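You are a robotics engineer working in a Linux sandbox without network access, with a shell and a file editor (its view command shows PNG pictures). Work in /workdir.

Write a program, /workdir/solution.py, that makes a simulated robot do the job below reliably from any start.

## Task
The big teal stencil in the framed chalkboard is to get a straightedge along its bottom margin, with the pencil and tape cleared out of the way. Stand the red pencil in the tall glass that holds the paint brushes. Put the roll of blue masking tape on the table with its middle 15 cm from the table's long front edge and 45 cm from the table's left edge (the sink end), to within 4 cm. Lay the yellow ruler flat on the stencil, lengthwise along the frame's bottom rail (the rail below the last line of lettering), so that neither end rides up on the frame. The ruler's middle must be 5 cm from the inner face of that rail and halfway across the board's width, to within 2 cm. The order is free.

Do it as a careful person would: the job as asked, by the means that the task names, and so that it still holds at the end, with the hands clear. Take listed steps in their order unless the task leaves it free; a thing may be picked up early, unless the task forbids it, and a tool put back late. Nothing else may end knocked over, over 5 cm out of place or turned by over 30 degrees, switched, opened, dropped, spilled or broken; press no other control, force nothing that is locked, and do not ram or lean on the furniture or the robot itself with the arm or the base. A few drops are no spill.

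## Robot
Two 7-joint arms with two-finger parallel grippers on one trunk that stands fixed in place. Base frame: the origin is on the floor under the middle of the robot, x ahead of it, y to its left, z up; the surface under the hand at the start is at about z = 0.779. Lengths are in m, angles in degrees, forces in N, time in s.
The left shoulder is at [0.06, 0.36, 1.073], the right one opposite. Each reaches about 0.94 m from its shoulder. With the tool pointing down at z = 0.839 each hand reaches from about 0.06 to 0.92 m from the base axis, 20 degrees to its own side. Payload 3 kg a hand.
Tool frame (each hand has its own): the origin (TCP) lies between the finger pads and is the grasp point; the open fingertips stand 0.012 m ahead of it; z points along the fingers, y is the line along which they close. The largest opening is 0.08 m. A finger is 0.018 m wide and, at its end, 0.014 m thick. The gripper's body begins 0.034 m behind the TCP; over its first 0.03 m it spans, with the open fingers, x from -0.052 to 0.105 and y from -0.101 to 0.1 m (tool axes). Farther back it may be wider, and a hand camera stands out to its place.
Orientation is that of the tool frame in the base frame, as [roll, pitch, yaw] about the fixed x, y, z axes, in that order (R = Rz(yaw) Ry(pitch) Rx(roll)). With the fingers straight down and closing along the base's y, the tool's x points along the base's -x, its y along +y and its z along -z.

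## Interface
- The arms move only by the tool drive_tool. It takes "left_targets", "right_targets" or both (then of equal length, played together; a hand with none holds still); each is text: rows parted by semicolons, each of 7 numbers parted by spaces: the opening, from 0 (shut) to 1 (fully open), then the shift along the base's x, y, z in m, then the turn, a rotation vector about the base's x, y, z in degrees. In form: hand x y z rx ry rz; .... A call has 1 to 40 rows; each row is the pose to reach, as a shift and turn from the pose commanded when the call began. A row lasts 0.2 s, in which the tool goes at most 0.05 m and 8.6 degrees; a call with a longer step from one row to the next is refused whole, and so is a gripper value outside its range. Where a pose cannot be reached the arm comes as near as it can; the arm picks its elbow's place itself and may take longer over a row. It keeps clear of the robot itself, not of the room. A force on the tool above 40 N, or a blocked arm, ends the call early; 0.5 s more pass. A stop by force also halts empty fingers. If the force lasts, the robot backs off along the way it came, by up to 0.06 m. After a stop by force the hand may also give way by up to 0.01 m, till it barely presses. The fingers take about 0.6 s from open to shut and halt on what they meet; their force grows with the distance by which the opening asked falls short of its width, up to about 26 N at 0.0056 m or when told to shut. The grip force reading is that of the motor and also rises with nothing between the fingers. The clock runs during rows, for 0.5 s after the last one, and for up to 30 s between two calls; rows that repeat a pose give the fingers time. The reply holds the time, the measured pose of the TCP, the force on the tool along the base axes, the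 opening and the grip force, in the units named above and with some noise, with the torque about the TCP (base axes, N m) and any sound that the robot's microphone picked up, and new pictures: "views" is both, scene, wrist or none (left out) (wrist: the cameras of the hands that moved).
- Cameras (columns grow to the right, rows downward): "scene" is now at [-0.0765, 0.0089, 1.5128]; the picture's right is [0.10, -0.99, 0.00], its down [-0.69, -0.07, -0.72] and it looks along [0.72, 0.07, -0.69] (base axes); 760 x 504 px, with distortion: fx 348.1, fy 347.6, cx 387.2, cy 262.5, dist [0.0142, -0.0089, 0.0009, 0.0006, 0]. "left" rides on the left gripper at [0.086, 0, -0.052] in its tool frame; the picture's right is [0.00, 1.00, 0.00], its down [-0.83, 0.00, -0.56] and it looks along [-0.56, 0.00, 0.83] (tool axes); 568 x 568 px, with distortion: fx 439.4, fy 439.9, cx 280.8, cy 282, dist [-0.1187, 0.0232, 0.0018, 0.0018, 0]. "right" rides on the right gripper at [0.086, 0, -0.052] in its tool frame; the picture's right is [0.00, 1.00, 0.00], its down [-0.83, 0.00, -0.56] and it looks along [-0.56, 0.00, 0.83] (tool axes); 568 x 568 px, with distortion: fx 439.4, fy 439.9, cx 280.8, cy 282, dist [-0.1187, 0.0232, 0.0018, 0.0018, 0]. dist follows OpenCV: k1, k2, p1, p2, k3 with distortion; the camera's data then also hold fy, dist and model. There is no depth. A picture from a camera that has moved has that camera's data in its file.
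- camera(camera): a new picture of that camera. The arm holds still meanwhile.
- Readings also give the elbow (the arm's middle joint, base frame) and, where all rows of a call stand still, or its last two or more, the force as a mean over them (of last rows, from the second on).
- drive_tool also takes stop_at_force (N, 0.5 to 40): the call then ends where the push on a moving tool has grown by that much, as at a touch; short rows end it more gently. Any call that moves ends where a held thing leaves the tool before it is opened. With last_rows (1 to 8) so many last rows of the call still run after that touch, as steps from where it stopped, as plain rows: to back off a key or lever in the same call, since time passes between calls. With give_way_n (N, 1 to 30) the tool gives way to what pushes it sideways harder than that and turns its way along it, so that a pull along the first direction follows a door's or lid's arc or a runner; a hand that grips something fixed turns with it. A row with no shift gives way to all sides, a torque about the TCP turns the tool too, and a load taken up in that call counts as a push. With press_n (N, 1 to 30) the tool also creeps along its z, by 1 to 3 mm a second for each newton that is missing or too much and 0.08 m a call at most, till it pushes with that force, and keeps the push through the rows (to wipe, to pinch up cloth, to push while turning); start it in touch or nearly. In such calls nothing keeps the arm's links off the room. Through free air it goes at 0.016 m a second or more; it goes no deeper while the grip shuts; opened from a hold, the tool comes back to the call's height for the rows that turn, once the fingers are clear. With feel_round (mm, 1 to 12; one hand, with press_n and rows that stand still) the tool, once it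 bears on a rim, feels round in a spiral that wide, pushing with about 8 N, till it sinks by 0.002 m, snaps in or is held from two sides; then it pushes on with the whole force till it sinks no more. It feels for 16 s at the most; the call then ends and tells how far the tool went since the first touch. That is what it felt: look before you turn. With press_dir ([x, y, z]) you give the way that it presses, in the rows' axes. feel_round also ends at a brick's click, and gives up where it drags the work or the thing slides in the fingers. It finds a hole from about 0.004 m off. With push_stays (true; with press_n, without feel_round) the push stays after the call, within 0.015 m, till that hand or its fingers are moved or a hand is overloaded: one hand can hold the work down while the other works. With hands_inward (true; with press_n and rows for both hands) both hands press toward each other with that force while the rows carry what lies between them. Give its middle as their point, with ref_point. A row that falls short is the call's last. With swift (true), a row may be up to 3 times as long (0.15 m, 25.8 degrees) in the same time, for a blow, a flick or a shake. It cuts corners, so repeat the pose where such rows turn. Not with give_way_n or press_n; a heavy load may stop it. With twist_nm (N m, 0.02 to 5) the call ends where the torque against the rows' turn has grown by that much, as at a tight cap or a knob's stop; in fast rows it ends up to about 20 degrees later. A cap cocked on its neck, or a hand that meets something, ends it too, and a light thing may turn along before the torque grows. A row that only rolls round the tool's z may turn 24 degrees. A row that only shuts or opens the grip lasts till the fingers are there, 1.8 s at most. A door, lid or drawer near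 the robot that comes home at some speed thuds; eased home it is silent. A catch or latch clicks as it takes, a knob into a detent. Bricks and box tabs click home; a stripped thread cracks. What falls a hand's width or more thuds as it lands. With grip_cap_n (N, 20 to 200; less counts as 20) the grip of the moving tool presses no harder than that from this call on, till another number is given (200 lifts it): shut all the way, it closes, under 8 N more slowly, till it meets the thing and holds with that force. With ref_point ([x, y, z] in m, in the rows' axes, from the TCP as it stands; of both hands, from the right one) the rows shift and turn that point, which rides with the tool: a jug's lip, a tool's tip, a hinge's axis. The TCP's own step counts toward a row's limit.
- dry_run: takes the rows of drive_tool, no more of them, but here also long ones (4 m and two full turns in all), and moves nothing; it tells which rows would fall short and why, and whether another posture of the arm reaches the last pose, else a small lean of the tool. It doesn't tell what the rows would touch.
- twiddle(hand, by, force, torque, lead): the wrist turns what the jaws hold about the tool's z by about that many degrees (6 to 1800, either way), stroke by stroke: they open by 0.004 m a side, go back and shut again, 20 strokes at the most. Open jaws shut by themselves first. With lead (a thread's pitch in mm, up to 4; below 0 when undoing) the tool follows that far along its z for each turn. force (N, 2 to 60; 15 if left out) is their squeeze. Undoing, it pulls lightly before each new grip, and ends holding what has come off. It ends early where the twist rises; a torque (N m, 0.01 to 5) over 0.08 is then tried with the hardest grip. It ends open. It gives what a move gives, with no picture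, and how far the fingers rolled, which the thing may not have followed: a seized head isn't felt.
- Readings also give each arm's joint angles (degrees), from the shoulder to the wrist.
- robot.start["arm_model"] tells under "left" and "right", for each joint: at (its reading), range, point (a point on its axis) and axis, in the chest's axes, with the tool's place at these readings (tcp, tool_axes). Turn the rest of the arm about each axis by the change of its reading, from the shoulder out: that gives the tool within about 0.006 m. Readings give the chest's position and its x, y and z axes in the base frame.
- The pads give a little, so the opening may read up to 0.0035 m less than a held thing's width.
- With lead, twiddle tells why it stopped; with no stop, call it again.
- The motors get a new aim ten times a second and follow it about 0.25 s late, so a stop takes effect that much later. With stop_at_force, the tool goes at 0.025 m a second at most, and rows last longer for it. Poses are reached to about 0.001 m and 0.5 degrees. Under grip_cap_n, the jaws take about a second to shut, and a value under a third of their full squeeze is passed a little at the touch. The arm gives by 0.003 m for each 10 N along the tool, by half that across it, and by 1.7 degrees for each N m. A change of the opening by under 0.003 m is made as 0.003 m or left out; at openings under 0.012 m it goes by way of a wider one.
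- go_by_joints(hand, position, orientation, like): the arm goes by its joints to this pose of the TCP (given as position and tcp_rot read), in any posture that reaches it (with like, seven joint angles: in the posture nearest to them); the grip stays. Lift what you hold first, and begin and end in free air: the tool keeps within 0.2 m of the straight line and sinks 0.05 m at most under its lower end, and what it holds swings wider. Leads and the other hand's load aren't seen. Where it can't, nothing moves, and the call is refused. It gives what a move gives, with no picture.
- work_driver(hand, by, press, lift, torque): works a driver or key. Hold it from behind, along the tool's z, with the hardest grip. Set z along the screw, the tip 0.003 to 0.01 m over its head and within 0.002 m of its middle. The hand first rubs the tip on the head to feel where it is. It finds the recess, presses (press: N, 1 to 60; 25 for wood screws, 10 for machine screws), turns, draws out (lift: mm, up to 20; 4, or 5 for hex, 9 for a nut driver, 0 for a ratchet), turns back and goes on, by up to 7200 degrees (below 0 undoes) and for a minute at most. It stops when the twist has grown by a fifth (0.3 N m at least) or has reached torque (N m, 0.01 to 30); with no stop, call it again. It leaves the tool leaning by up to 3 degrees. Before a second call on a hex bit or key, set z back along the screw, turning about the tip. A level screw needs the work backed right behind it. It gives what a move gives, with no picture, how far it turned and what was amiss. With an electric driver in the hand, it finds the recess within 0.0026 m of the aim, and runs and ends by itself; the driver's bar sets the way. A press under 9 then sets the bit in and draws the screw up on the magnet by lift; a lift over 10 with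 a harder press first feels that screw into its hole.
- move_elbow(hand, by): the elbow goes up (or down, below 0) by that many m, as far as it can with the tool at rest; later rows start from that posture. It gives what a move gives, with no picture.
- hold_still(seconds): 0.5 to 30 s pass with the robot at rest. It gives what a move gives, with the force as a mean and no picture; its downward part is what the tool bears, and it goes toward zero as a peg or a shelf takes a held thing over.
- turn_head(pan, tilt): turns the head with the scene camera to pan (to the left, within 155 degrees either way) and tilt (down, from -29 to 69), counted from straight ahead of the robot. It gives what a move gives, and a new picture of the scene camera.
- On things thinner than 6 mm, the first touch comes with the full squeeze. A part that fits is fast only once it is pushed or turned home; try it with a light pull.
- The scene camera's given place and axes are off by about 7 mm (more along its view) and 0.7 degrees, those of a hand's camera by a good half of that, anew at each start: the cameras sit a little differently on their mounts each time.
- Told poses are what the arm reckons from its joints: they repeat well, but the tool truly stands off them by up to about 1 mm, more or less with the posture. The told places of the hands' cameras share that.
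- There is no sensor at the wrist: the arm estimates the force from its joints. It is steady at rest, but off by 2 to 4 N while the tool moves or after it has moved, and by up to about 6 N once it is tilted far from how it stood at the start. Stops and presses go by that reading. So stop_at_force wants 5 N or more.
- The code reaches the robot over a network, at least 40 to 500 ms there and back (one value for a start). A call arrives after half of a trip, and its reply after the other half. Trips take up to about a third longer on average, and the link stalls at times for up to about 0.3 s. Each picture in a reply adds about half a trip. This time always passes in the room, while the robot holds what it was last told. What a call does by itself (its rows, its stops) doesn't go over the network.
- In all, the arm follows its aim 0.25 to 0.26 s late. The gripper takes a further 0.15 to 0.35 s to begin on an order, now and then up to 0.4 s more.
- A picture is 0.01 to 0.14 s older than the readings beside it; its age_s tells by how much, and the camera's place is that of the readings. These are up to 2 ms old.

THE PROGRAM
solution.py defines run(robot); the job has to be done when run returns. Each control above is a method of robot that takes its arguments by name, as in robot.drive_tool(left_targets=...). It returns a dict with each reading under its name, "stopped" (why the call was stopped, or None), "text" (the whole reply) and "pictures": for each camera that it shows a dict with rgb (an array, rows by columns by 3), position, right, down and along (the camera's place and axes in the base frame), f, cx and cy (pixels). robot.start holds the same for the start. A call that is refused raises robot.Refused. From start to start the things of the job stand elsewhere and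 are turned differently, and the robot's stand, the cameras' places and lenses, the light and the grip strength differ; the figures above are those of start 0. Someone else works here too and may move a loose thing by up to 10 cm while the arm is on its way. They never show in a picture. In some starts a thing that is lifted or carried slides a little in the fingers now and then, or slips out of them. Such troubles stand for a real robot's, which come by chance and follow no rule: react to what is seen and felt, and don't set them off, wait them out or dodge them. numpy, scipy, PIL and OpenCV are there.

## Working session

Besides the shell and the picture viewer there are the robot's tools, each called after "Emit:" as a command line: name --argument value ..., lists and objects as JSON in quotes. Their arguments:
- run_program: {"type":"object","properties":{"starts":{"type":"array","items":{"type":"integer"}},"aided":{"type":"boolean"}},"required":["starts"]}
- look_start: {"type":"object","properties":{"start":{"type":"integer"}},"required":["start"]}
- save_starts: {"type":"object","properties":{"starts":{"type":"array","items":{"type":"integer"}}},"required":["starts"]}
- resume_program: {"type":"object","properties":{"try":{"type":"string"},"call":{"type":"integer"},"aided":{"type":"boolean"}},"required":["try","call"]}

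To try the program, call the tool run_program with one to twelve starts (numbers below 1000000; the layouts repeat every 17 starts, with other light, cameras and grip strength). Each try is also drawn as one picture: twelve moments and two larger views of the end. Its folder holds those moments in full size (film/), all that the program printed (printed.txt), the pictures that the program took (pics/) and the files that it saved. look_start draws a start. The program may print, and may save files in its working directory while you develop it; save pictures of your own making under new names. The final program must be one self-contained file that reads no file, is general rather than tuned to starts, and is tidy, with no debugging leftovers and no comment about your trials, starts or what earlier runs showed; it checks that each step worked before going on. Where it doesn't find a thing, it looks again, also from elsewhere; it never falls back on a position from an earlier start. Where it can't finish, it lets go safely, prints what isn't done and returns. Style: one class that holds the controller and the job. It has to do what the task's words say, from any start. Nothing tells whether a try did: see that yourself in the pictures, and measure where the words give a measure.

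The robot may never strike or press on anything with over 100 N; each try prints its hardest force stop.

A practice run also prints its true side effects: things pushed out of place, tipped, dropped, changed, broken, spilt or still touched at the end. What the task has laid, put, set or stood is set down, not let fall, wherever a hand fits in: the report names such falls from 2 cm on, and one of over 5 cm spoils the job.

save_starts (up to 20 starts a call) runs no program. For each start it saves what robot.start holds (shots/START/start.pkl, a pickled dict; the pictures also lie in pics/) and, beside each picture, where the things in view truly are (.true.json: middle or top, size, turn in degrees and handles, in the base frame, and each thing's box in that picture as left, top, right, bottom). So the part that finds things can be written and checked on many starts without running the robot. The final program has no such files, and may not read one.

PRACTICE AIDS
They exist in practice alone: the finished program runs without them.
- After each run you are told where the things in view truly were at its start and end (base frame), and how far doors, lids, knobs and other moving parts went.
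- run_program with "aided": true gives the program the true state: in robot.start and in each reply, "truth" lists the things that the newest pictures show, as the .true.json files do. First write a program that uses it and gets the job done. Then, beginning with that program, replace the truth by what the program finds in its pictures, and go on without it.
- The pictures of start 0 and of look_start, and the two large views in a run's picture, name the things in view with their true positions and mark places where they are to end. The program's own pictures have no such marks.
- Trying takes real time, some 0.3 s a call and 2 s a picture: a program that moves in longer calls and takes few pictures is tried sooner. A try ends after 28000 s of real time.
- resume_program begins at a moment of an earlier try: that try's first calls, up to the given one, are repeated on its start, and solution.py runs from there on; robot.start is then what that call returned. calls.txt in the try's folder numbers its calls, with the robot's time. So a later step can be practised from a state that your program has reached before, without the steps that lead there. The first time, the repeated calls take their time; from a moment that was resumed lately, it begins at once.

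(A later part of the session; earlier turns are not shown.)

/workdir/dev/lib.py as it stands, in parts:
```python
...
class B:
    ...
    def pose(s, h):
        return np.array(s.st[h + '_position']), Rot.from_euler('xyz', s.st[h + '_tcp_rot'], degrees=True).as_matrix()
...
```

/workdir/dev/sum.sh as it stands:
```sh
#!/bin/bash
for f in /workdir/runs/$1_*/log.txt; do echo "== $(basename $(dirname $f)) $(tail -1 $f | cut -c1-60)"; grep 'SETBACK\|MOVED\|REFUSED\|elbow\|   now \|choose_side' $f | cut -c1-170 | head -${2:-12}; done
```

Emit:
run_program --starts '[1,3,4,6,8,11,12,13,14,15,16,9]' --aided true

```text
start 1: the program ran to its end; ended at 227 s after 153 calls; force stops 0; side effects: none; picture: runs/010_start1/film.png
truly, at the start (base frame, m): pencil middle [0.631, -0.12, 0.792], turned -70.0 degrees; tall glass middle [0.38, -0.21, 0.854], turned -125.0 degrees; masking tape middle [0.65, 0.07, 0.801], turned -90.0 degrees; wooden table leaf top [0.36, -0.08, 0.779], turned -90.0 degrees; ruler middle [0.251, -0.029, 0.78], turned -85.0 degrees; screen transfer middle [0.703, -0.05, 0.789], its own corners [[0.556, 0.178, 0.789], [0.556, -0.279, 0.789], [0.85, -0.279, 0.789], [0.85, 0.178, 0.789]], 99% lying open; art brush middle [0.4, -0.22, 0.905], turned -28.0 degrees; art brush middle [0.4, -0.207, 0.903], turned -31.0 degrees; art brush middle [0.385, -0.231, 0.905], turned -76.0 degrees; art brush middle [0.374, -0.23, 0.905], turned -107.0 degrees; red paste jar middle [0.614, -0.353, 0.802], turned 5.0 degrees; yellow paste jar middle [0.688, -0.348, 0.802], turned 5.0 degrees; red paste lid middle [0.583, -0.431, 0.788], turned -90.0 degrees
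truly, at the end (base frame, m): pencil middle [0.369, -0.198, 0.878], turned -45.0 degrees; tall glass middle [0.38, -0.21, 0.854], turned -125.0 degrees; masking tape middle [0.362, 0.299, 0.791], turned -88.0 degrees; wooden table leaf top [0.36, -0.08, 0.779], turned -90.0 degrees; ruler middle [0.611, -0.051, 0.79], turned -90.0 degrees; screen transfer middle [0.703, -0.05, 0.789], its own corners [[0.556, 0.178, 0.789], [0.556, -0.279, 0.789], [0.85, -0.279, 0.789], [0.85, 0.178, 0.789]], 99% lying open; small squeegee middle [0.56, -0.575, 0.782], turned 94.0 degrees; art brush middle [0.385, -0.231, 0.905], turned -76.0 degrees; art brush middle [0.374, -0.23, 0.905], turned -108.0 degrees

start 3: the program ran to its end; ended at 256 s after 185 calls; force stops 0; side effects: none; picture: runs/010_start3/film.png
truly, at the start (base frame, m): pencil middle [0.681, -0.17, 0.792], turned -70.0 degrees; tall glass middle [0.424, -0.361, 0.854], turned -163.0 degrees; masking tape middle [0.7, 0.02, 0.801], turned -90.0 degrees; wooden table leaf top [0.41, -0.13, 0.779], turned -90.0 degrees; ruler middle [0.348, -0.059, 0.78], turned -85.0 degrees; screen transfer middle [0.753, -0.1, 0.789], its own corners [[0.606, 0.129, 0.789], [0.606, -0.328, 0.789], [0.9, -0.328, 0.789], [0.9, 0.129, 0.789]], 99% lying open; art brush middle [0.441, -0.371, 0.903], turned -69.0 degrees; art brush middle [0.433, -0.381, 0.905], turned -65.0 degrees; art brush middle [0.416, -0.381, 0.905], turned -113.0 degrees; art brush middle [0.407, -0.373, 0.905], turned -145.0 degrees; red paste jar middle [0.664, -0.403, 0.802], turned 5.0 degrees
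truly, at the end (base frame, m): pencil middle [0.422, -0.341, 0.879], turned -86.0 degrees; tall glass middle [0.424, -0.361, 0.854], turned -163.0 degrees; masking tape middle [0.41, 0.248, 0.791], turned -89.0 degrees; wooden table leaf top [0.41, -0.13, 0.779], turned -90.0 degrees; ruler middle [0.659, -0.102, 0.79], turned -90.0 degrees; screen transfer middle [0.753, -0.1, 0.789], its own corners [[0.606, 0.129, 0.789], [0.606, -0.328, 0.789], [0.9, -0.328, 0.789], [0.9, 0.129, 0.789]], 99% lying open; art brush middle [0.416, -0.381, 0.905], turned -113.0 degrees; art brush middle [0.433, -0.381, 0.905], turned -65.0 degrees; art brush middle [0.407, -0.373, 0.905], turned -145.0 degrees; art brush middle [0.441, -0.371, 0.903], turned -69.0 degrees

start 4: the program ran to its end; ended at 254 s after 155 calls; force stops 0; side effects: none; picture: runs/010_start4/film.png
truly, at the start (base frame, m): pencil middle [0.681, -0.17, 0.792], turned -70.0 degrees; tall glass middle [0.436, -0.375, 0.854], turned -34.0 degrees; masking tape middle [0.7, 0.02, 0.801], turned -90.0 degrees; wooden table leaf top [0.41, -0.13, 0.779], turned -90.0 degrees; ruler middle [0.331, -0.079, 0.78], turned -85.0 degrees; screen transfer middle [0.753, -0.1, 0.789], its own corners [[0.606, 0.129, 0.789], [0.606, -0.328, 0.789], [0.9, -0.328, 0.789], [0.9, 0.129, 0.789]], 99% lying open; art brush middle [0.446, -0.355, 0.905], turned 64.0 degrees; art brush middle [0.457, -0.369, 0.905], turned 16.0 degrees; art brush middle [0.433, -0.355, 0.903], turned 61.0 degrees; art brush middle [0.456, -0.381, 0.905], turned -16.0 degrees
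truly, at the end (base frame, m): pencil middle [0.44, -0.382, 0.878], turned 177.0 degrees; tall glass middle [0.436, -0.375, 0.854], turned -34.0 degrees; masking tape middle [0.404, 0.247, 0.791], turned -89.0 degrees; wooden table leaf top [0.41, -0.13, 0.779], turned -90.0 degrees; ruler middle [0.658, -0.102, 0.79], turned -90.0 degrees; screen transfer middle [0.753, -0.1, 0.789], its own corners [[0.606, 0.129, 0.789], [0.606, -0.328, 0.789], [0.9, -0.328, 0.789], [0.9, 0.129, 0.789]], 99% lying open; art brush middle [0.456, -0.381, 0.905], turned -15.0 degrees; art brush middle [0.457, -0.369, 0.905], turned 16.0 degrees; art brush middle [0.446, -0.355, 0.905], turned 64.0 degrees; art brush middle [0.433, -0.355, 0.903], turned 61.0 degrees

start 6: the program ran to its end; ended at 217 s after 163 calls; force stops 0; side effects: none; picture: runs/010_start6/film.png
truly, at the start (base frame, m): pencil middle [0.681, -0.12, 0.792], turned -70.0 degrees; tall glass middle [0.44, -0.402, 0.854], turned -165.0 degrees; masking tape middle [0.7, 0.07, 0.801], turned -90.0 degrees; wooden table leaf top [0.41, -0.08, 0.779], turned -90.0 degrees; ruler middle [0.425, 0.0, 0.78], turned -85.0 degrees; screen transfer middle [0.753, -0.05, 0.789], its own corners [[0.606, 0.178, 0.789], [0.606, -0.279, 0.789], [0.9, -0.279, 0.789], [0.9, 0.178, 0.789]], 99% lying open; art brush middle [0.457, -0.413, 0.903], turned -71.0 degrees; art brush middle [0.448, -0.422, 0.905], turned -68.0 degrees; art brush middle [0.431, -0.422, 0.905], turned -116.0 degrees; art brush middle [0.422, -0.413, 0.905], turned -147.0 degrees; red paste jar middle [0.664, -0.353, 0.802], turned 5.0 degrees; yellow paste jar middle [0.738, -0.348, 0.802], turned 5.0 degrees
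truly, at the end (base frame, m): pencil middle [0.439, -0.383, 0.879], turned -79.0 degrees; tall glass middle [0.44, -0.402, 0.854], turned -165.0 degrees; masking tape middle [0.411, 0.302, 0.791], turned -92.0 degrees; wooden table leaf top [0.41, -0.08, 0.779], turned -90.0 degrees; ruler middle [0.661, -0.05, 0.79], turned -90.0 degrees; screen transfer middle [0.753, -0.05, 0.789], its own corners [[0.606, 0.178, 0.789], [0.606, -0.279, 0.789], [0.9, -0.279, 0.789], [0.9, 0.178, 0.789]], 99% lying open; art brush middle [0.431, -0.422, 0.905], turned -116.0 degrees; art brush middle [0.448, -0.422, 0.905], turned -68.0 degrees; art brush middle [0.422, -0.413, 0.905], turned -147.0 degrees; art brush middle [0.457, -0.413, 0.903], turned -71.0 degrees

start 8: the program ran to its end; ended at 209 s after 147 calls; force stops 0; side effects: none; picture: runs/010_start8/film.png
truly, at the start (base frame, m): pencil middle [0.631, -0.12, 0.792], turned -70.0 degrees; tall glass middle [0.379, -0.371, 0.854], turned -121.0 degrees; masking tape middle [0.65, 0.07, 0.801], turned -90.0 degrees; wooden table leaf top [0.36, -0.08, 0.779], turned -90.0 degrees; ruler middle [0.306, 0.054, 0.78], turned -85.0 degrees; screen transfer middle [0.703, -0.05, 0.789], its own corners [[0.556, 0.178, 0.789], [0.556, -0.279, 0.789], [0.85, -0.279, 0.789], [0.85, 0.178, 0.789]], 99% lying open; art brush middle [0.398, -0.367, 0.903], turned -26.0 degrees; art brush middle [0.399, -0.38, 0.905], turned -23.0 degrees; art brush middle [0.386, -0.391, 0.905], turned -71.0 degrees; art brush middle [0.374, -0.392, 0.905], turned -102.0 degrees; red paste jar middle [0.614, -0.353, 0.802], turned 5.0 degrees
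truly, at the end (base frame, m): pencil middle [0.367, -0.355, 0.879], turned -61.0 degrees; tall glass middle [0.379, -0.371, 0.854], turned -121.0 degrees; masking tape middle [0.362, 0.3, 0.791], turned -90.0 degrees; wooden table leaf top [0.36, -0.08, 0.779], turned -90.0 degrees; ruler middle [0.612, -0.053, 0.79], turned -90.0 degrees; screen transfer middle [0.703, -0.05, 0.789], its own corners [[0.556, 0.178, 0.789], [0.556, -0.279, 0.789], [0.85, -0.279, 0.789], [0.85, 0.178, 0.789]], 99% lying open; art brush middle [0.386, -0.391, 0.905], turned -71.0 degrees; art brush middle [0.374, -0.392, 0.905], turned -102.0 degrees; art brush middle [0.399, -0.38, 0.905], turned -23.0 degrees; art brush middle [0.398, -0.367, 0.903], turned -26.0 degrees; small squeegee middle [0.56, -0.575, 0.782], turned 94.0 degrees

start 11: the program ran to its end; ended at 243 s after 194 calls; force stops 0; side effects: none; picture: runs/010_start11/film.png
truly, at the start (base frame, m): pencil middle [0.681, -0.17, 0.792], turned -70.0 degrees; tall glass middle [0.482, -0.442, 0.854], turned -169.0 degrees; masking tape middle [0.7, 0.02, 0.801], turned -90.0 degrees; wooden table leaf top [0.41, -0.13, 0.779], turned -90.0 degrees; ruler middle [0.308, -0.197, 0.78], turned -85.0 degrees; screen transfer middle [0.753, -0.1, 0.789], its own corners [[0.606, 0.129, 0.789], [0.606, -0.328, 0.789], [0.9, -0.328, 0.789], [0.9, 0.129, 0.789]], 99% lying open; art brush middle [0.498, -0.454, 0.903], turned -74.0 degrees; art brush middle [0.489, -0.463, 0.905], turned -71.0 degrees; art brush middle [0.472, -0.461, 0.905], turned -119.0 degrees; art brush middle [0.464, -0.452, 0.905], turned -150.0 degrees
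truly, at the end (base frame, m): pencil middle [0.487, -0.423, 0.879], turned -111.0 degrees; tall glass middle [0.482, -0.442, 0.854], turned -169.0 degrees; masking tape middle [0.409, 0.248, 0.791], turned -84.0 degrees; wooden table leaf top [0.41, -0.13, 0.779], turned -90.0 degrees; ruler middle [0.658, -0.103, 0.79], turned -90.0 degrees; screen transfer middle [0.753, -0.1, 0.789], its own corners [[0.606, 0.129, 0.789], [0.606, -0.328, 0.789], [0.9, -0.328, 0.789], [0.9, 0.129, 0.789]], 99% lying open; art brush middle [0.472, -0.461, 0.905], turned -119.0 degrees; art brush middle [0.464, -0.452, 0.905], turned -150.0 degrees; art brush middle [0.489, -0.463, 0.905], turned -71.0 degrees; art brush middle [0.498, -0.454, 0.903], turned -74.0 degrees

start 12: the program ran to its end; ended at 200 s after 153 calls; force stops 0; side effects: none; picture: runs/010_start12/film.png
truly, at the start (base frame, m): pencil middle [0.681, -0.12, 0.792], turned -70.0 degrees; tall glass middle [0.448, -0.348, 0.854], turned 21.0 degrees; masking tape middle [0.7, 0.07, 0.801], turned -90.0 degrees; wooden table leaf top [0.41, -0.08, 0.779], turned -90.0 degrees; ruler middle [0.299, -0.146, 0.78], turned -85.0 degrees; screen transfer middle [0.753, -0.05, 0.789], its own corners [[0.606, 0.178, 0.789], [0.606, -0.279, 0.789], [0.9, -0.279, 0.789], [0.9, 0.178, 0.789]], 99% lying open; art brush middle [0.464, -0.335, 0.905], turned 39.0 degrees; art brush middle [0.455, -0.328, 0.905], turned 70.0 degrees; art brush middle [0.437, -0.329, 0.905], turned 118.0 degrees; art brush middle [0.43, -0.339, 0.903], turned 115.0 degrees; red paste jar middle [0.664, -0.353, 0.802], turned 5.0 degrees; yellow paste jar middle [0.738, -0.348, 0.802], turned 5.0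 degrees; red paste lid middle [0.633, -0.431, 0.788], turned -90.0 degrees
truly, at the end (base frame, m): pencil middle [0.446, -0.337, 0.877], turned -77.0 degrees; tall glass middle [0.448, -0.348, 0.854], turned 21.0 degrees; masking tape middle [0.408, 0.302, 0.791], turned -92.0 degrees; wooden table leaf top [0.41, -0.08, 0.779], turned -90.0 degrees; ruler middle [0.661, -0.053, 0.79], turned -90.0 degrees; screen transfer middle [0.753, -0.05, 0.789], its own corners [[0.606, 0.178, 0.789], [0.606, -0.279, 0.789], [0.9, -0.279, 0.789], [0.9, 0.178, 0.789]], 99% lying open; art brush middle [0.43, -0.34, 0.903], turned 116.0 degrees; art brush middle [0.436, -0.33, 0.905], turned 131.0 degrees; art brush middle [0.464, -0.335, 0.905], turned 39.0 degrees; art brush middle [0.455, -0.328, 0.905], turned 70.0 degrees

start 13: the program ran to its end; ended at 286 s after 244 calls; force stops 1, the hardest at 40 N; side effects: ruler was dropped, not set down; ruler was let fall 7 cm into its place; picture: runs/010_start13/film.png
truly, at the start (base frame, m): pencil middle [0.681, -0.12, 0.792], turned -70.0 degrees; tall glass middle [0.492, -0.301, 0.854], turned 166.0 degrees; masking tape middle [0.7, 0.07, 0.801], turned -90.0 degrees; wooden table leaf top [0.41, -0.08, 0.779], turned -90.0 degrees; ruler middle [0.293, 0.068, 0.78], turned -85.0 degrees; screen transfer middle [0.753, -0.05, 0.789], its own corners [[0.606, 0.178, 0.789], [0.606, -0.279, 0.789], [0.9, -0.279, 0.789], [0.9, 0.178, 0.789]], 99% lying open; art brush middle [0.471, -0.302, 0.905], turned -176.0 degrees; art brush middle [0.474, -0.314, 0.905], turned -145.0 degrees; art brush middle [0.501, -0.319, 0.903], turned -100.0 degrees; art brush middle [0.489, -0.323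, 0.905], turned -97.0 degrees
truly, at the end (base frame, m): pencil middle [0.5, -0.284, 0.878], turned -115.0 degrees; tall glass middle [0.492, -0.301, 0.854], turned 166.0 degrees; masking tape middle [0.416, 0.303, 0.791], turned -96.0 degrees; wooden table leaf top [0.41, -0.08, 0.779], turned -90.0 degrees; ruler middle [0.644, -0.046, 0.79], turned -89.0 degrees; screen transfer middle [0.753, -0.05, 0.789], its own corners [[0.606, 0.178, 0.789], [0.606, -0.279, 0.789], [0.9, -0.279, 0.789], [0.9, 0.178, 0.789]], 99% lying open; art brush middle [0.489, -0.323, 0.905], turned -97.0 degrees; art brush middle [0.474, -0.314, 0.905], turned -145.0 degrees; art brush middle [0.501, -0.319, 0.903], turned -100.0 degrees; art brush middle [0.471, -0.302, 0.905], turned -176.0 degrees

start 14: the program ran to its end; ended at 207 s after 152 calls; force stops 0; side effects: none; picture: runs/010_start14/film.png
truly, at the start (base frame, m): pencil middle [0.681, -0.12, 0.792], turned -70.0 degrees; tall glass middle [0.429, -0.362, 0.854], turned -11.0 degrees; masking tape middle [0.7, 0.07, 0.801], turned -90.0 degrees; wooden table leaf top [0.41, -0.08, 0.779], turned -90.0 degrees; ruler middle [0.482, 0.06, 0.78], turned -85.0 degrees; screen transfer middle [0.753, -0.05, 0.789], its own corners [[0.606, 0.178, 0.789], [0.606, -0.279, 0.789], [0.9, -0.279, 0.789], [0.9, 0.178, 0.789]], 99% lying open; art brush middle [0.446, -0.348, 0.905], turned 39.0 degrees; art brush middle [0.43, -0.34, 0.905], turned 87.0 degrees; art brush middle [0.45, -0.36, 0.905], turned 7.0 degrees; art brush middle [0.418, -0.345, 0.903], turned 83.0 degrees; red paste jar middle [0.664, -0.353, 0.802], turned 5.0 degrees; yellow paste jar middle [0.738, -0.348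, 0.802], turned 5.0 degrees; red paste lid middle [0.633, -0.431, 0.788], turned -90.0 degrees
truly, at the end (base frame, m): pencil middle [0.422, -0.38, 0.879], turned 70.0 degrees; tall glass middle [0.429, -0.362, 0.854], turned -11.0 degrees; masking tape middle [0.416, 0.303, 0.791], turned -93.0 degrees; wooden table leaf top [0.41, -0.08, 0.779], turned -90.0 degrees; ruler middle [0.66, -0.053, 0.79], turned -90.0 degrees; screen transfer middle [0.753, -0.05, 0.789], its own corners [[0.606, 0.178, 0.789], [0.606, -0.279, 0.789], [0.9, -0.279, 0.789], [0.9, 0.178, 0.789]], 99% lying open; art brush middle [0.45, -0.36, 0.905], turned 7.0 degrees; art brush middle [0.446, -0.348, 0.905], turned 39.0 degrees; art brush middle [0.418, -0.345, 0.903], turned 83.0 degrees; art brush middle [0.43, -0.34, 0.905], turned 87.0 degrees

start 15: the program ran to its end; ended at 787 s after 653 calls; force stops 2, the hardest at 47 N; side effects: ruler was dropped, not set down; ruler was let fall 7 cm into its place; picture: runs/010_start15/film.png
truly, at the start (base frame, m): pencil middle [0.631, -0.17, 0.792], turned -70.0 degrees; tall glass middle [0.327, -0.328, 0.854], turned 103.0 degrees; masking tape middle [0.65, 0.02, 0.801], turned -90.0 degrees; wooden table leaf top [0.36, -0.13, 0.779], turned -90.0 degrees; ruler middle [0.403, 0.008, 0.78], turned -85.0 degrees; screen transfer middle [0.703, -0.1, 0.789], its own corners [[0.556, 0.128, 0.789], [0.556, -0.329, 0.789], [0.85, -0.329, 0.789], [0.85, 0.128, 0.789]], 99% lying open; art brush middle [0.316, -0.31, 0.905], turned 121.0 degrees; art brush middle [0.308, -0.318, 0.905], turned 152.0 degrees; art brush middle [0.316, -0.345, 0.903], turned -163.0 degrees; art brush middle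 [0.306, -0.336, 0.905], turned -160.0 degrees; backing sheet middle [0.672, 0.46, 0.779], its own corners [[0.522, 0.69, 0.779], [0.522, 0.23, 0.779], [0.822, 0.23, 0.779], [0.822, 0.69, 0.779]], 100% lying open
truly, at the end (base frame, m): pencil middle [0.345, -0.326, 0.878], turned -174.0 degrees; tall glass middle [0.327, -0.328, 0.854], turned 103.0 degrees; masking tape middle [0.605, 0.077, 0.821], turned -104.0 degrees; wooden table leaf top [0.36, -0.13, 0.779], turned -90.0 degrees; ruler middle [0.649, -0.101, 0.806], turned -104.0 degrees; screen transfer middle [0.714, -0.105, 0.789], its own corners [[0.564, 0.122, 0.789], [0.57, -0.335, 0.789], [0.864, -0.331, 0.789], [0.858, 0.126, 0.789]], 100% lying open; art brush middle [0.316, -0.345, 0.903], turned -163.0 degrees; art brush middle [0.306, -0.336, 0.905], turned -159.0 degrees; art brush middle [0.308, -0.318, 0.905], turned 152.0 degrees; art brush middle [0.316, -0.31, 0.905], turned 121.0 degrees; small squeegee middle [0.56, -0.625, 0.782], turned 94.0 degrees
Not done: the tape is not in its place, as the tape has moved.
Not done: the ruler does not lie along the rail, as the ruler has moved.

start 16: the program ran to its end; ended at 206 s after 162 calls; force stops 0; side effects: none; picture: runs/010_start16/film.png
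truly, at the start (base frame, m): pencil middle [0.681, -0.17, 0.792], turned -70.0 degrees; tall glass middle [0.434, -0.498, 0.854], turned -66.0 degrees; masking tape middle [0.7, 0.02, 0.801], turned -90.0 degrees; wooden table leaf top [0.41, -0.13, 0.779], turned -90.0 degrees; ruler middle [0.318, -0.04, 0.78], turned -85.0 degrees; screen transfer middle [0.753, -0.1, 0.789], its own corners [[0.606, 0.129, 0.789], [0.606, -0.328, 0.789], [0.9, -0.328, 0.789], [0.9, 0.129, 0.789]], 99% lying open; art brush middle [0.442, -0.48, 0.903], turned 28.0 degrees; art brush middle [0.453, -0.486, 0.905], turned 31.0 degrees; art brush middle [0.455, -0.504, 0.905], turned -17.0 degrees; art brush middle [0.448, -0.514, 0.905], turned -48.0 degrees
truly, at the end (base frame, m): pencil middle [0.444, -0.495, 0.876], turned -173.0 degrees; tall glass middle [0.434, -0.498, 0.854], turned -66.0 degrees; masking tape middle [0.41, 0.248, 0.791], turned -88.0 degrees; wooden table leaf top [0.41, -0.13, 0.779], turned -90.0 degrees; ruler middle [0.66, -0.1, 0.79], turned -90.0 degrees; screen transfer middle [0.753, -0.1, 0.789], its own corners [[0.606, 0.129, 0.789], [0.606, -0.328, 0.789], [0.9, -0.328, 0.789], [0.9, 0.129, 0.789]], 99% lying open; art brush middle [0.448, -0.514, 0.905], turned -48.0 degrees; art brush middle [0.455, -0.504, 0.905], turned -18.0 degrees; art brush middle [0.452, -0.486, 0.905], turned 38.0 degrees; art brush middle [0.442, -0.48, 0.903], turned 28.0 degrees

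start 9: the program ran to its end; ended at 269 s after 215 calls; force stops 0; side effects: none; picture: runs/010_start9/film.png
truly, at the start (base frame, m): pencil middle [0.731, -0.17, 0.792], turned -70.0 degrees; tall glass middle [0.544, -0.514, 0.854], turned 123.0 degrees; masking tape middle [0.75, 0.02, 0.801], turned -90.0 degrees; wooden table leaf top [0.46, -0.13, 0.779], turned -90.0 degrees; ruler middle [0.543, -0.141, 0.78], turned -85.0 degrees; screen transfer middle [0.803, -0.1, 0.789], its own corners [[0.656, 0.128, 0.789], [0.656, -0.329, 0.789], [0.95, -0.329, 0.789], [0.95, 0.128, 0.789]], 99% lying open; art brush middle [0.528, -0.501, 0.905], turned 141.0 degrees; art brush middle [0.522, -0.511, 0.905], turned 172.0 degrees; art brush middle [0.527, -0.528, 0.905], turned -140.0 degrees; art brush middle [0.539, -0.533, 0.903], turned -143.0 degrees
truly, at the end (base frame, m): pencil middle [0.563, -0.507, 0.879], turned -149.0 degrees; tall glass middle [0.544, -0.514, 0.854], turned 123.0 degrees; masking tape middle [0.462, 0.248, 0.791], turned -91.0 degrees; wooden table leaf top [0.46, -0.13, 0.779], turned -90.0 degrees; ruler middle [0.709, -0.101, 0.79], turned -90.0 degrees; screen transfer middle [0.803, -0.1, 0.789], its own corners [[0.656, 0.128, 0.789], [0.656, -0.329, 0.789], [0.95, -0.329, 0.789], [0.95, 0.128, 0.789]], 99% lying open; art brush middle [0.527, -0.528, 0.905], turned -140.0 degrees; art brush middle [0.522, -0.511, 0.905], turned 172.0 degrees; art brush middle [0.539, -0.533, 0.903], turned -143.0 degrees; art brush middle [0.528, -0.501, 0.905], turned 141.0 degrees
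```

```bash
cd /workdir; dev/sum.sh 010 9
```

```text
== 010_start1 END 227.2 real 330 pictures 29
>> choose_side 126 free 126 off 0
   now pencil [0.376, -0.205, 0.879] -> [0.369, -0.198, 0.878] -45.0 100 t 140.8
   MOVED ruler [0.251, -0.029, 0.78] -> [0.266, -0.052, 0.78] -85.0 0 t 165.4
   MOVED ruler [0.266, -0.052, 0.78] -> [0.282, -0.077, 0.78] -85.0 0 t 165.4
SETBACK do_ruler RuntimeError('the ruler has moved') t 165.4
   MOVED ruler [0.282, -0.077, 0.78] -> [0.301, -0.108, 0.78] -85.0 0 t 167.6
== 010_start11 END 243.3 real 387 pictures 34
SETBACK do_tape RuntimeError('the tape is not in the fingers') t 79.7
SETBACK do_pencil RuntimeError('the pencil is not in the fingers') t 132.6
>> choose_side 81 free 81 off 0
   now pencil [0.484, -0.43, 0.879] -> [0.487, -0.423, 0.879] -114.0 95 t 176.6
== 010_start12 END 199.6 real 314 pictures 27
>> choose_side 285 free 285 off 0
   now pencil [0.454, -0.357, 0.879] -> [0.446, -0.337, 0.877] -77.0 76 t 132.2
#116 elbow {'hand': 'right', 'by': 0.2} [-14 -29 -15 129  -7  80 -26] None
== 010_start13 END 285.6 real 418 pictures 47
SETBACK do_tape RuntimeError('the tape is not in the fingers') t 77.3
>> choose_side 66 free 66 off 0
   now pencil [0.497, -0.292, 0.879] -> [0.5, -0.284, 0.878] -115.0 97 t 155.3
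SETBACK do_ruler RuntimeError('the ruler is not in the fingers') t 187.9
SETBACK do_ruler RuntimeError('the ruler is not in the fingers') t 210.7
SETBACK do_ruler RuntimeError('the ruler is not in the fingers') t 234.3
SETBACK do_ruler RuntimeError('there is no way to take hold of the ruler') t 256.7
SETBACK do_ruler RuntimeError('there is no way to take hold of the ruler') t 258.1
SETBACK do_ruler RuntimeError('there is no way to take hold of the ruler') t 259.4
== 010_start14 END 206.9 real 321 pictures 27
>> choose_side 243 free 243 off 0
   now pencil [0.424, -0.371, 0.879] -> [0.421, -0.378, 0.879] 60.0 95 t 138.7
#147 elbow {'hand': 'right', 'by': 0.2} [ -5 -31 -22 129 -11  80 -22] None
== 010_start15 END 786.5 real 2214 pictures 115
SETBACK do_tape RuntimeError('the tape is not in the fingers') t 73.7
SETBACK do_tape RuntimeError('the tape is not in the fingers') t 90.0
   now masking tape [0.577, 0.078, 0.832] -> [0.591, 0.077, 0.822] -104.0 24 t 91.8
SETBACK do_tape RuntimeError('the tape has moved') t 98.4
SETBACK do_tape RuntimeError('the tape has moved') t 105.7
SETBACK do_tape RuntimeError('the tape has moved') t 113.1
SETBACK do_tape RuntimeError('the tape has moved') t 120.3
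SETBACK do_tape RuntimeError('the tape has moved') t 129.2
>> choose_side 0 free 0 off 0
== 010_start16 END 205.8 real 329 pictures 27
>> choose_side 204 free 180 off 24
   now pencil [0.421, -0.497, 0.879] -> [0.441, -0.495, 0.877] -173.0 78 t 138.1
== 010_start3 END 255.5 real 375 pictures 33
>> choose_side 96 free 96 off 0
   now pencil [0.423, -0.351, 0.879] -> [0.422, -0.341, 0.879] -86.0 96 t 148.3
   MOVED ruler [0.348, -0.059, 0.78] -> [0.344, -0.085, 0.78] -85.0 0 t 170.7
   MOVED ruler [0.344, -0.085, 0.78] -> [0.34, -0.115, 0.78] -85.0 0 t 170.7
SETBACK do_ruler RuntimeError('the ruler has moved') t 170.7
   MOVED ruler [0.34, -0.115, 0.78] -> [0.339, -0.119, 0.78] -85.0 0 t 172.9
SETBACK do_ruler RuntimeError('the ruler is not in the fingers') t 194.1
== 010_start4 END 253.9 real 359 pictures 27
>> choose_side 221 free 213 off 8
   now pencil [0.425, -0.382, 0.879] -> [0.44, -0.382, 0.878] 177.0 85 t 168.5
== 010_start6 END 217.3 real 328 pictures 30
>> choose_side 87 free 87 off 0
   now pencil [0.441, -0.392, 0.879] -> [0.439, -0.383, 0.879] -77.0 96 t 137.7
   MOVED ruler [0.425, 0.0, 0.78] -> [0.419, 0.003, 0.781] -85.0 0 t 158.2
   MOVED ruler [0.419, 0.003, 0.781] -> [0.394, 0.014, 0.78] -85.0 0 t 158.2
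SETBACK do_ruler RuntimeError('the ruler has moved') t 158.2
   MOVED ruler [0.394, 0.014, 0.78] -> [0.364, 0.028, 0.78] -85.0 0 t 160.3
== 010_start8 END 209.1 real 312 pictures 27
>> choose_side 124 free 132 off -8
   now pencil [0.373, -0.361, 0.879] -> [0.367, -0.355, 0.879] -61.0 95 t 141.3
== 010_start9 END 269.4 real 379 pictures 36
SETBACK do_tape RuntimeError('the tape is not in the fingers') t 85.2
   MOVED masking tape [0.463, 0.222, 0.791] -> [0.49, 0.267, 0.791] -89.0 0 t 94.0
   MOVED masking tape [0.49, 0.267, 0.791] -> [0.492, 0.271, 0.791] -89.0 0 t 94.0
SETBACK do_tape RuntimeError('the tape has moved') t 94.0
SETBACK do_tape RuntimeError('the tape is not in the fingers') t 109.8
>> choose_side 15 free 15 off 0
   now pencil [0.554, -0.512, 0.879] -> [0.558, -0.508, 0.879] -135.0 93 t 187.4
   now pencil [0.558, -0.508, 0.879] -> [0.563, -0.507, 0.879] -149.0 96 t 189.8
SETBACK do_ruler RuntimeError('the ruler is not in the fingers') t 226.3
```

```bash
cd /workdir; cat > dev/lg.sh <<'E'
#!/bin/bash
# lg.sh run from to
grep -v 'dry:' /workdir/runs/$1/log.txt | awk -v a=$2 -v b=$3 '/^#/{n=substr($1,2)+0} n>=a&&n<=b' | sed 's/; the commanded pose[^F]*//; s/stopped in row/row/; s/(\(left\|right\) hand)//; s/\[ *-\?[0-9]\+ \+-\?[0-9]\+ \+-\?[0-9]\+ \+-\?[0-9]\+ \+-\?[0-9]\+ \+-\?[0-9]\+ \+-\?[0-9]\+\]//' | grep -v picture | cut -c1-170
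E
chmod +x dev/lg.sh; dev/lg.sh 010_start13 150 225
```

```text
>> see ruler reach 0.25 sure 1.57 [  0.3662   0.0469 -86.5   ] err [0.2 1.9] ang -87.0
#152 195.2 l [0.4232 0.0463 1.0985]  F [0.7, -0.8, -0.3] w 0.08  
>> see ruler reach 0.25 sure 1.73 [  0.3663   0.0452 -86.5   ] err [0.3 0.2] ang -87.0
>> choose_grip ('left', array([0, 0, 0]))
#155 198.9 l [0.3656 0.0457 1.0996]  F [0.4, -1.4, -1.2] w 0.045  
#156 200.9 l [0.3667 0.0447 0.8416]  F [-0.7, -1.2, 0.4] w 0.045  
>> see_close ruler reach 0 sure 3.07 [  0.3663   0.0452 -86.5   ] err [0.3 0.2] ang -87.0
#158 203.5 l [0.3659 0.0449 0.7982]  F [-0.3, -1.6, 1.1] w 0.045  
#159 205.1 l [0.3662 0.045  0.7913] row 6 : the force on the tool passed its limit at 40 N (th F [-0.4, -0.7, 0.0] w 0.045  
>> lower 0.7913
#160 205.9 l [0.3664 0.0449 0.7925]  F [-0.4, -0.7, -1.0] w 0.045  
#161 207.4 l [0.3664 0.0449 0.7924]  F [-0.7, -1.0, -1.0] w 0.0329  
#162 208.8 l [0.3656 0.0452 0.8686]  F [0.1, -0.3, -1.7] w 0.0329  rel [-0.0002  0.0004  0.0116] -87.0 0
#164 210.7 l [ 0.5133 -0.0031  0.8688] row 6 : the held thing left the toolF [0.0, -1.4, -0.5] w 0.0  rel [ 0.0113 -0.028   0.0888] -87.0 0
SETBACK do_ruler RuntimeError('the ruler is not in the fingers') t 210.7
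#165 212.7 l [ 0.5131 -0.0028  1.0992]  F [0.5, -2.0, -1.0] w 0.0  
#167 216.2 l [ 0.5697 -0.0033  1.0991]  F [-1.2, -2.4, -1.2] w 0.0798  
>> see ruler reach 0.25 sure 1.60 [  0.4846   0.0094 -87.    ] err [-0.4  2.4] ang -87.0
#170 217.6 l [0.5405 0.0101 1.0991]  F [0.2, -2.0, -0.1] w 0.0798  
>> see ruler reach 0.25 sure 1.74 [  0.4846   0.0094 -87.    ] err [-0.4  2.4] ang -87.0
>> choose_grip ('left', array([0, 0, 0]))
#173 221.2 l [0.4841 0.0087 1.0982]  F [1.7, -1.1, -1.5] w 0.0449  
#174 223.2 l [0.4847 0.0091 0.8414]  F [-1.1, -1.2, 0.7] w 0.0449  
>> see_close ruler reach 0 sure 3.14 [  0.4846   0.0094 -87.    ] err [-0.4  2.4] ang -87.0
#176 225.8 l [0.4843 0.0095 0.7994]  F [0.3, -0.4, 0.2] w 0.0449  
#177 227.9 l [0.485  0.0099 0.7913] row 7 : TOUCHF [-0.6, 0.2, 0.6] w 0.0449  
>> lower 0.7913
#178 228.7 l [0.4851 0.0097 0.7924]  F [-0.6, -0.8, -0.5] w 0.0449  
#179 230.6 l [0.4851 0.0098 0.7923]  F [-0.6, -0.4, -0.1] w 0.0329  
#180 232.0 l [0.4846 0.0096 0.868 ]  F [1.6, -1.6, -1.8] w 0.0329  rel [-0.0026  0.0003  0.011 ] -87.0 0
#182 234.3 l [ 0.6605 -0.0507  0.8697] row 7 : the held thing left the toolF [0.1, -0.7, 0.0] w 0.0089  rel [ 0.0046 -0.0172  0.0796] -89.0 0
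SETBACK do_ruler RuntimeError('the ruler is not in the fingers') t 234.3
#183 236.1 l [ 0.6605 -0.0503  1.0994]  F [-0.3, -0.8, -0.6] w 0.0  
#186 239.9 l [ 0.6477 -0.0515  1.0989]  F [0.1, -0.7, -1.6] w 0.08  
>> see ruler reach 0.25 sure 1.79 [  0.6432  -0.0445 -89.5   ] err [-0.8  1.5] ang -89.0
#190 241.2 l [ 0.6292 -0.0435  1.0974]  F [1.1, -1.2, 0.6] w 0.08  
>> see ruler reach 0.25 sure 1.80 [  0.6449  -0.0462 -89.5   ] err [ 0.9 -0.2] ang -89.0
>> do_ruler True
#193 244.4 l [0.4724 0.3043 1.1003]  F [0.0, -1.6, -1.6] w 0.08  
>> see tape reach 0.25 sure 3.33 [0.4165 0.3041 0.    ] err [0.5 1.1] ang -96.0
>> do_tape True
#195 246.9 l [0.4003 0.5796 1.1894]  F [0.1, -2.3, 0.1] w 0.08  
#197 249.4 r [ 0.5476 -0.2999  1.0994]  F [-2.4, -0.3, 1.1] w 0.0796  
>> see glass reach 0.25 sure 3.07 [ 0.4906 -0.3005  0.    ] err [-1.4  0.5] ang 166.0
>> see_eraser True
>> do_pencil True
#199 252.5 r [ 0.3997 -0.5799  1.1885]  F [0.3, 0.1, 0.2] w 0.0796  
#202 256.7 l [ 0.6312 -0.0466  1.0991]  F [0.3, 0.3, 2.2] w 0.08  
>> see ruler reach 0.25 sure 1.78 [  0.6432  -0.0462 -89.5   ] err [-0.8 -0.2] ang -89.0
>> choose_grip None
SETBACK do_ruler RuntimeError('there is no way to take hold of the ruler') t 256.7
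#206 258.1 l [ 0.6302 -0.0461  1.0986]  F [1.2, -0.8, -0.4] w 0.08  
>> see ruler reach 0.25 sure 1.79 [  0.6432  -0.0445 -89.5   ] err [-0.8  1.5] ang -89.0
>> choose_grip None
SETBACK do_ruler RuntimeError('there is no way to take hold of the ruler') t 258.1
#210 259.4 l [ 0.6296 -0.0447  1.0993]  F [0.6, -2.0, 0.1] w 0.08  
>> see ruler reach 0.25 sure 1.78 [  0.6432  -0.0445 -89.5   ] err [-0.8  1.5] ang -89.0
>> choose_grip None
SETBACK do_ruler RuntimeError('there is no way to take hold of the ruler') t 259.4
#214 260.9 l [ 0.6299 -0.0446  1.0979]  F [0.2, -1.5, -1.0] w 0.08  
>> see ruler reach 0.25 sure 1.78 [  0.6433  -0.0462 -89.    ] err [-0.7 -0.2] ang -89.0
>> choose_grip None
SETBACK do_ruler RuntimeError('there is no way to take hold of the ruler') t 260.9
#218 262.2 l [ 0.6301 -0.0459  1.1   ]  F [-0.1, -1.2, -0.7] w 0.08  
>> see ruler reach 0.25 sure 1.78 [  0.6432  -0.0445 -89.5   ] err [-0.8  1.5] ang -89.0
>> choose_grip None
SETBACK do_ruler RuntimeError('there is no way to take hold of the ruler') t 262.2
#222 263.6 l [ 0.6297 -0.0449  1.0988]  F [-0.1, 0.0, -1.9] w 0.08  
>> see ruler reach 0.25 sure 1.78 [  0.6432  -0.0445 -89.    ] err [-0.8  1.5] ang -89.0
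>> choose_grip None
SETBACK do_ruler RuntimeError('there is no way to take hold of the ruler') t 263.6
```

```bash
cd /workdir; for a in "15 50 95" "9 56 95" "11 55 80" "13 52 75"; do set -- $a; echo == $1; dev/lg.sh 010_start$1 $2 $3 | grep -v '>> see\|>> lower\|>> do_' | grep 'rel\|SETB\|now\|MOVED\|grip'; done; echo; for r in 010_start11 010_start3 010_start9 010_start13; do grep -B3 'SETBACK do_\(pencil\|ruler\).*fingers' runs/$r/log.txt | grep -v dry | sed 's/; the commanded pose[^F]*//' | cut -c1-200 | head -5; done
```

```text
== 15
>> choose_grip ('left', array([-0.   , -0.047,  0.   ]))
#63 73.7 l [ 0.651  -0.027   0.8689] row 3 : the held thing left the toolF [2.9, -2.2, -2.1] w 0.0  rel [-0.0061  0.0322  0.0678] -84.0 0
SETBACK do_tape RuntimeError('the tape is not in the fingers') t 73.7
>> choose_grip ('left', array([-0.   , -0.047,  0.   ]))
#80 88.3 l [ 0.6577 -0.0427  0.8691]  F [1.1, -2.5, -4.3] w 0.018  rel [0.0019 0.0457 0.0051] -83.0 0
#82 90.0 l [0.5249 0.0686 0.8687] row 6 : the held thing left the toolF [0.9, -1.1, -0.9] w 0.0  rel [-0.0517  0.0098  0.0372] -101.0 13
SETBACK do_tape RuntimeError('the tape is not in the fingers') t 90.0
   now masking tape [0.577, 0.078, 0.832] -> [0.591, 0.077, 0.822] -104.0 24 t 91.8
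>> choose_grip ('left', array([-0.   , -0.047,  0.   ]))
SETBACK do_tape RuntimeError('the tape has moved') t 98.4
== 9
>> choose_grip ('left', array([0.   , 0.047, 0.   ]))
#72 81.7 l [0.7495 0.0678 0.8694]  F [-1.1, -0.6, -0.8] w 0.0188  rel [ 0.0003 -0.0468  0.0053] -90.0 0
#74 85.2 l [0.4613 0.2956 0.8692] row 13 : the held thing left the toolF [-0.5, 0.2, -0.9] w 0.0  rel [-0.0018 -0.0731  0.0777] -89.0 0
SETBACK do_tape RuntimeError('the tape is not in the fingers') t 85.2
>> choose_grip ('left', array([-0.   , -0.047,  0.   ]))
   MOVED masking tape [0.463, 0.222, 0.791] -> [0.49, 0.267, 0.791] -89.0 0 t 94.0
   MOVED masking tape [0.49, 0.267, 0.791] -> [0.492, 0.271, 0.791] -89.0 0 t 94.0
SETBACK do_tape RuntimeError('the tape has moved') t 94.0
>> choose_grip ('left', array([-0.   , -0.047,  0.   ]))
== 11
>> choose_grip ('left', array([-0.   , -0.047,  0.   ]))
#68 76.5 l [ 0.6984 -0.0275  0.869 ]  F [1.8, 0.3, -2.2] w 0.0186  rel [0.0007 0.0465 0.0049] -88.0 0
#70 79.7 l [0.4103 0.2009 0.8688] row 13 : the held thing left the toolF [1.3, -1.2, -0.3] w 0.0  rel [-0.0227  0.0209  0.0768] -87.0 0
SETBACK do_tape RuntimeError('the tape is not in the fingers') t 79.7
>> choose_grip ('left', array([-0.   , -0.047,  0.   ]))
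== 13
>> choose_grip ('left', array([-0.   , -0.047,  0.   ]))
#68 77.3 l [0.7002 0.025  0.8697] row 3 : the held thing left the toolF [-0.7, 0.1, -0.7] w 0.0  rel [0.0043 0.039  0.0687] -94.0 0
SETBACK do_tape RuntimeError('the tape is not in the fingers') t 77.3

#118 130.7 r [ 0.6573 -0.1053  0.8035]  F [-0.7, -0.7, -0.2] w 0.0067 [ 29  39  -6 104   6  37  90] 
#119 131.8 r [ 0.657  -0.1058  0.8691]  F [0.7, -0.7, -0.8] w 0.007 [ 30  32  -7 104   5  44  90] rel [-0.0652  0.0015  0.0503] -70.0 26
#120 132.6 r [ 0.6568 -0.1048  0.8913] stopped in row 1 (right hand): the held thing left the toolF [0.8, -0.9, 0.2] w 0.0 [ 30  30  -7 104   5  46  91] rel [-0.0625  0.0003  0.0985] -70.0 2
SETBACK do_pencil RuntimeError('the pencil is not in the fingers') t 132.6
#139 191.3 l [ 0.3376 -0.1206  0.7924]  F [-0.9, -0.6, -1.1] w 0.0325 [ 34  32  24 124 -27  29  -7] 
#140 192.7 l [ 0.3372 -0.1205  0.8689]  F [0.1, 0.3, -2.1] w 0.0325 [ 29  22  30 126 -19  36 -12] rel [ 0.0015 -0.      0.0119] -85.0 0
#142 194.1 l [ 0.4176 -0.1157  0.8692] stopped in row 3 (left hand): the held thing left the toolF [-1.4, -0.2, -1.7] w 0.0 [ 26  28  28 117 -20  40 -20] rel [ 0.0025 -0.0293  0.0893] -87.0 0
SETBACK do_ruler RuntimeError('the ruler is not in the fingers') t 194.1
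#178 222.0 l [ 0.7092 -0.1013  0.8694]  F [-0.8, 0.1, -1.5] w 0.0329 [ 23  67  27  46 -26  71 -46] rel [0.0013 0.0008 0.0114] -90.0 0
#179 225.0 l [ 0.7096 -0.1014  0.8131]  F [-1.6, 0.1, -1.3] w 0.0329 [ 24  72  26  44 -27  68 -47] rel [0.0014 0.0004 0.0121] -90.0 0
#180 226.3 l [ 0.7094 -0.1021  0.8051] stopped in row 5 (left hand): the held thing left the toolF [-0.3, -0.9, 0.3] w 0.0 [ 25  74  26  41 -26  69 -47] rel [ 0.001  -0.0003  0.0151] -90.0 0
SETBACK do_ruler RuntimeError('the ruler is not in the fingers') t 226.3
#143 185.0 l [0.293  0.0689 0.792 ]  F [0.0, 0.5, -0.2] w 0.0329 [ 24  13  21 158 -27  10 -14] 
#144 186.4 l [0.2927 0.0696 0.8696]  F [-0.1, -0.1, -2.4] w 0.0329 [ 16  -6  38 161  10  24 -40] rel [-0.0006  0.0002  0.0116] -85.0 0
#146 187.9 l [0.4093 0.0314 0.8688] stopped in row 5 (left hand): the held thing left the toolF [-1.0, -1.5, -0.7] w 0.0 [ 10  11  32 141 -12  30 -35] rel [ 0.0162 -0.042   0.089 ] -87.0 0
SETBACK do_ruler RuntimeError('the ruler is not in the fingers') t 187.9
--
```

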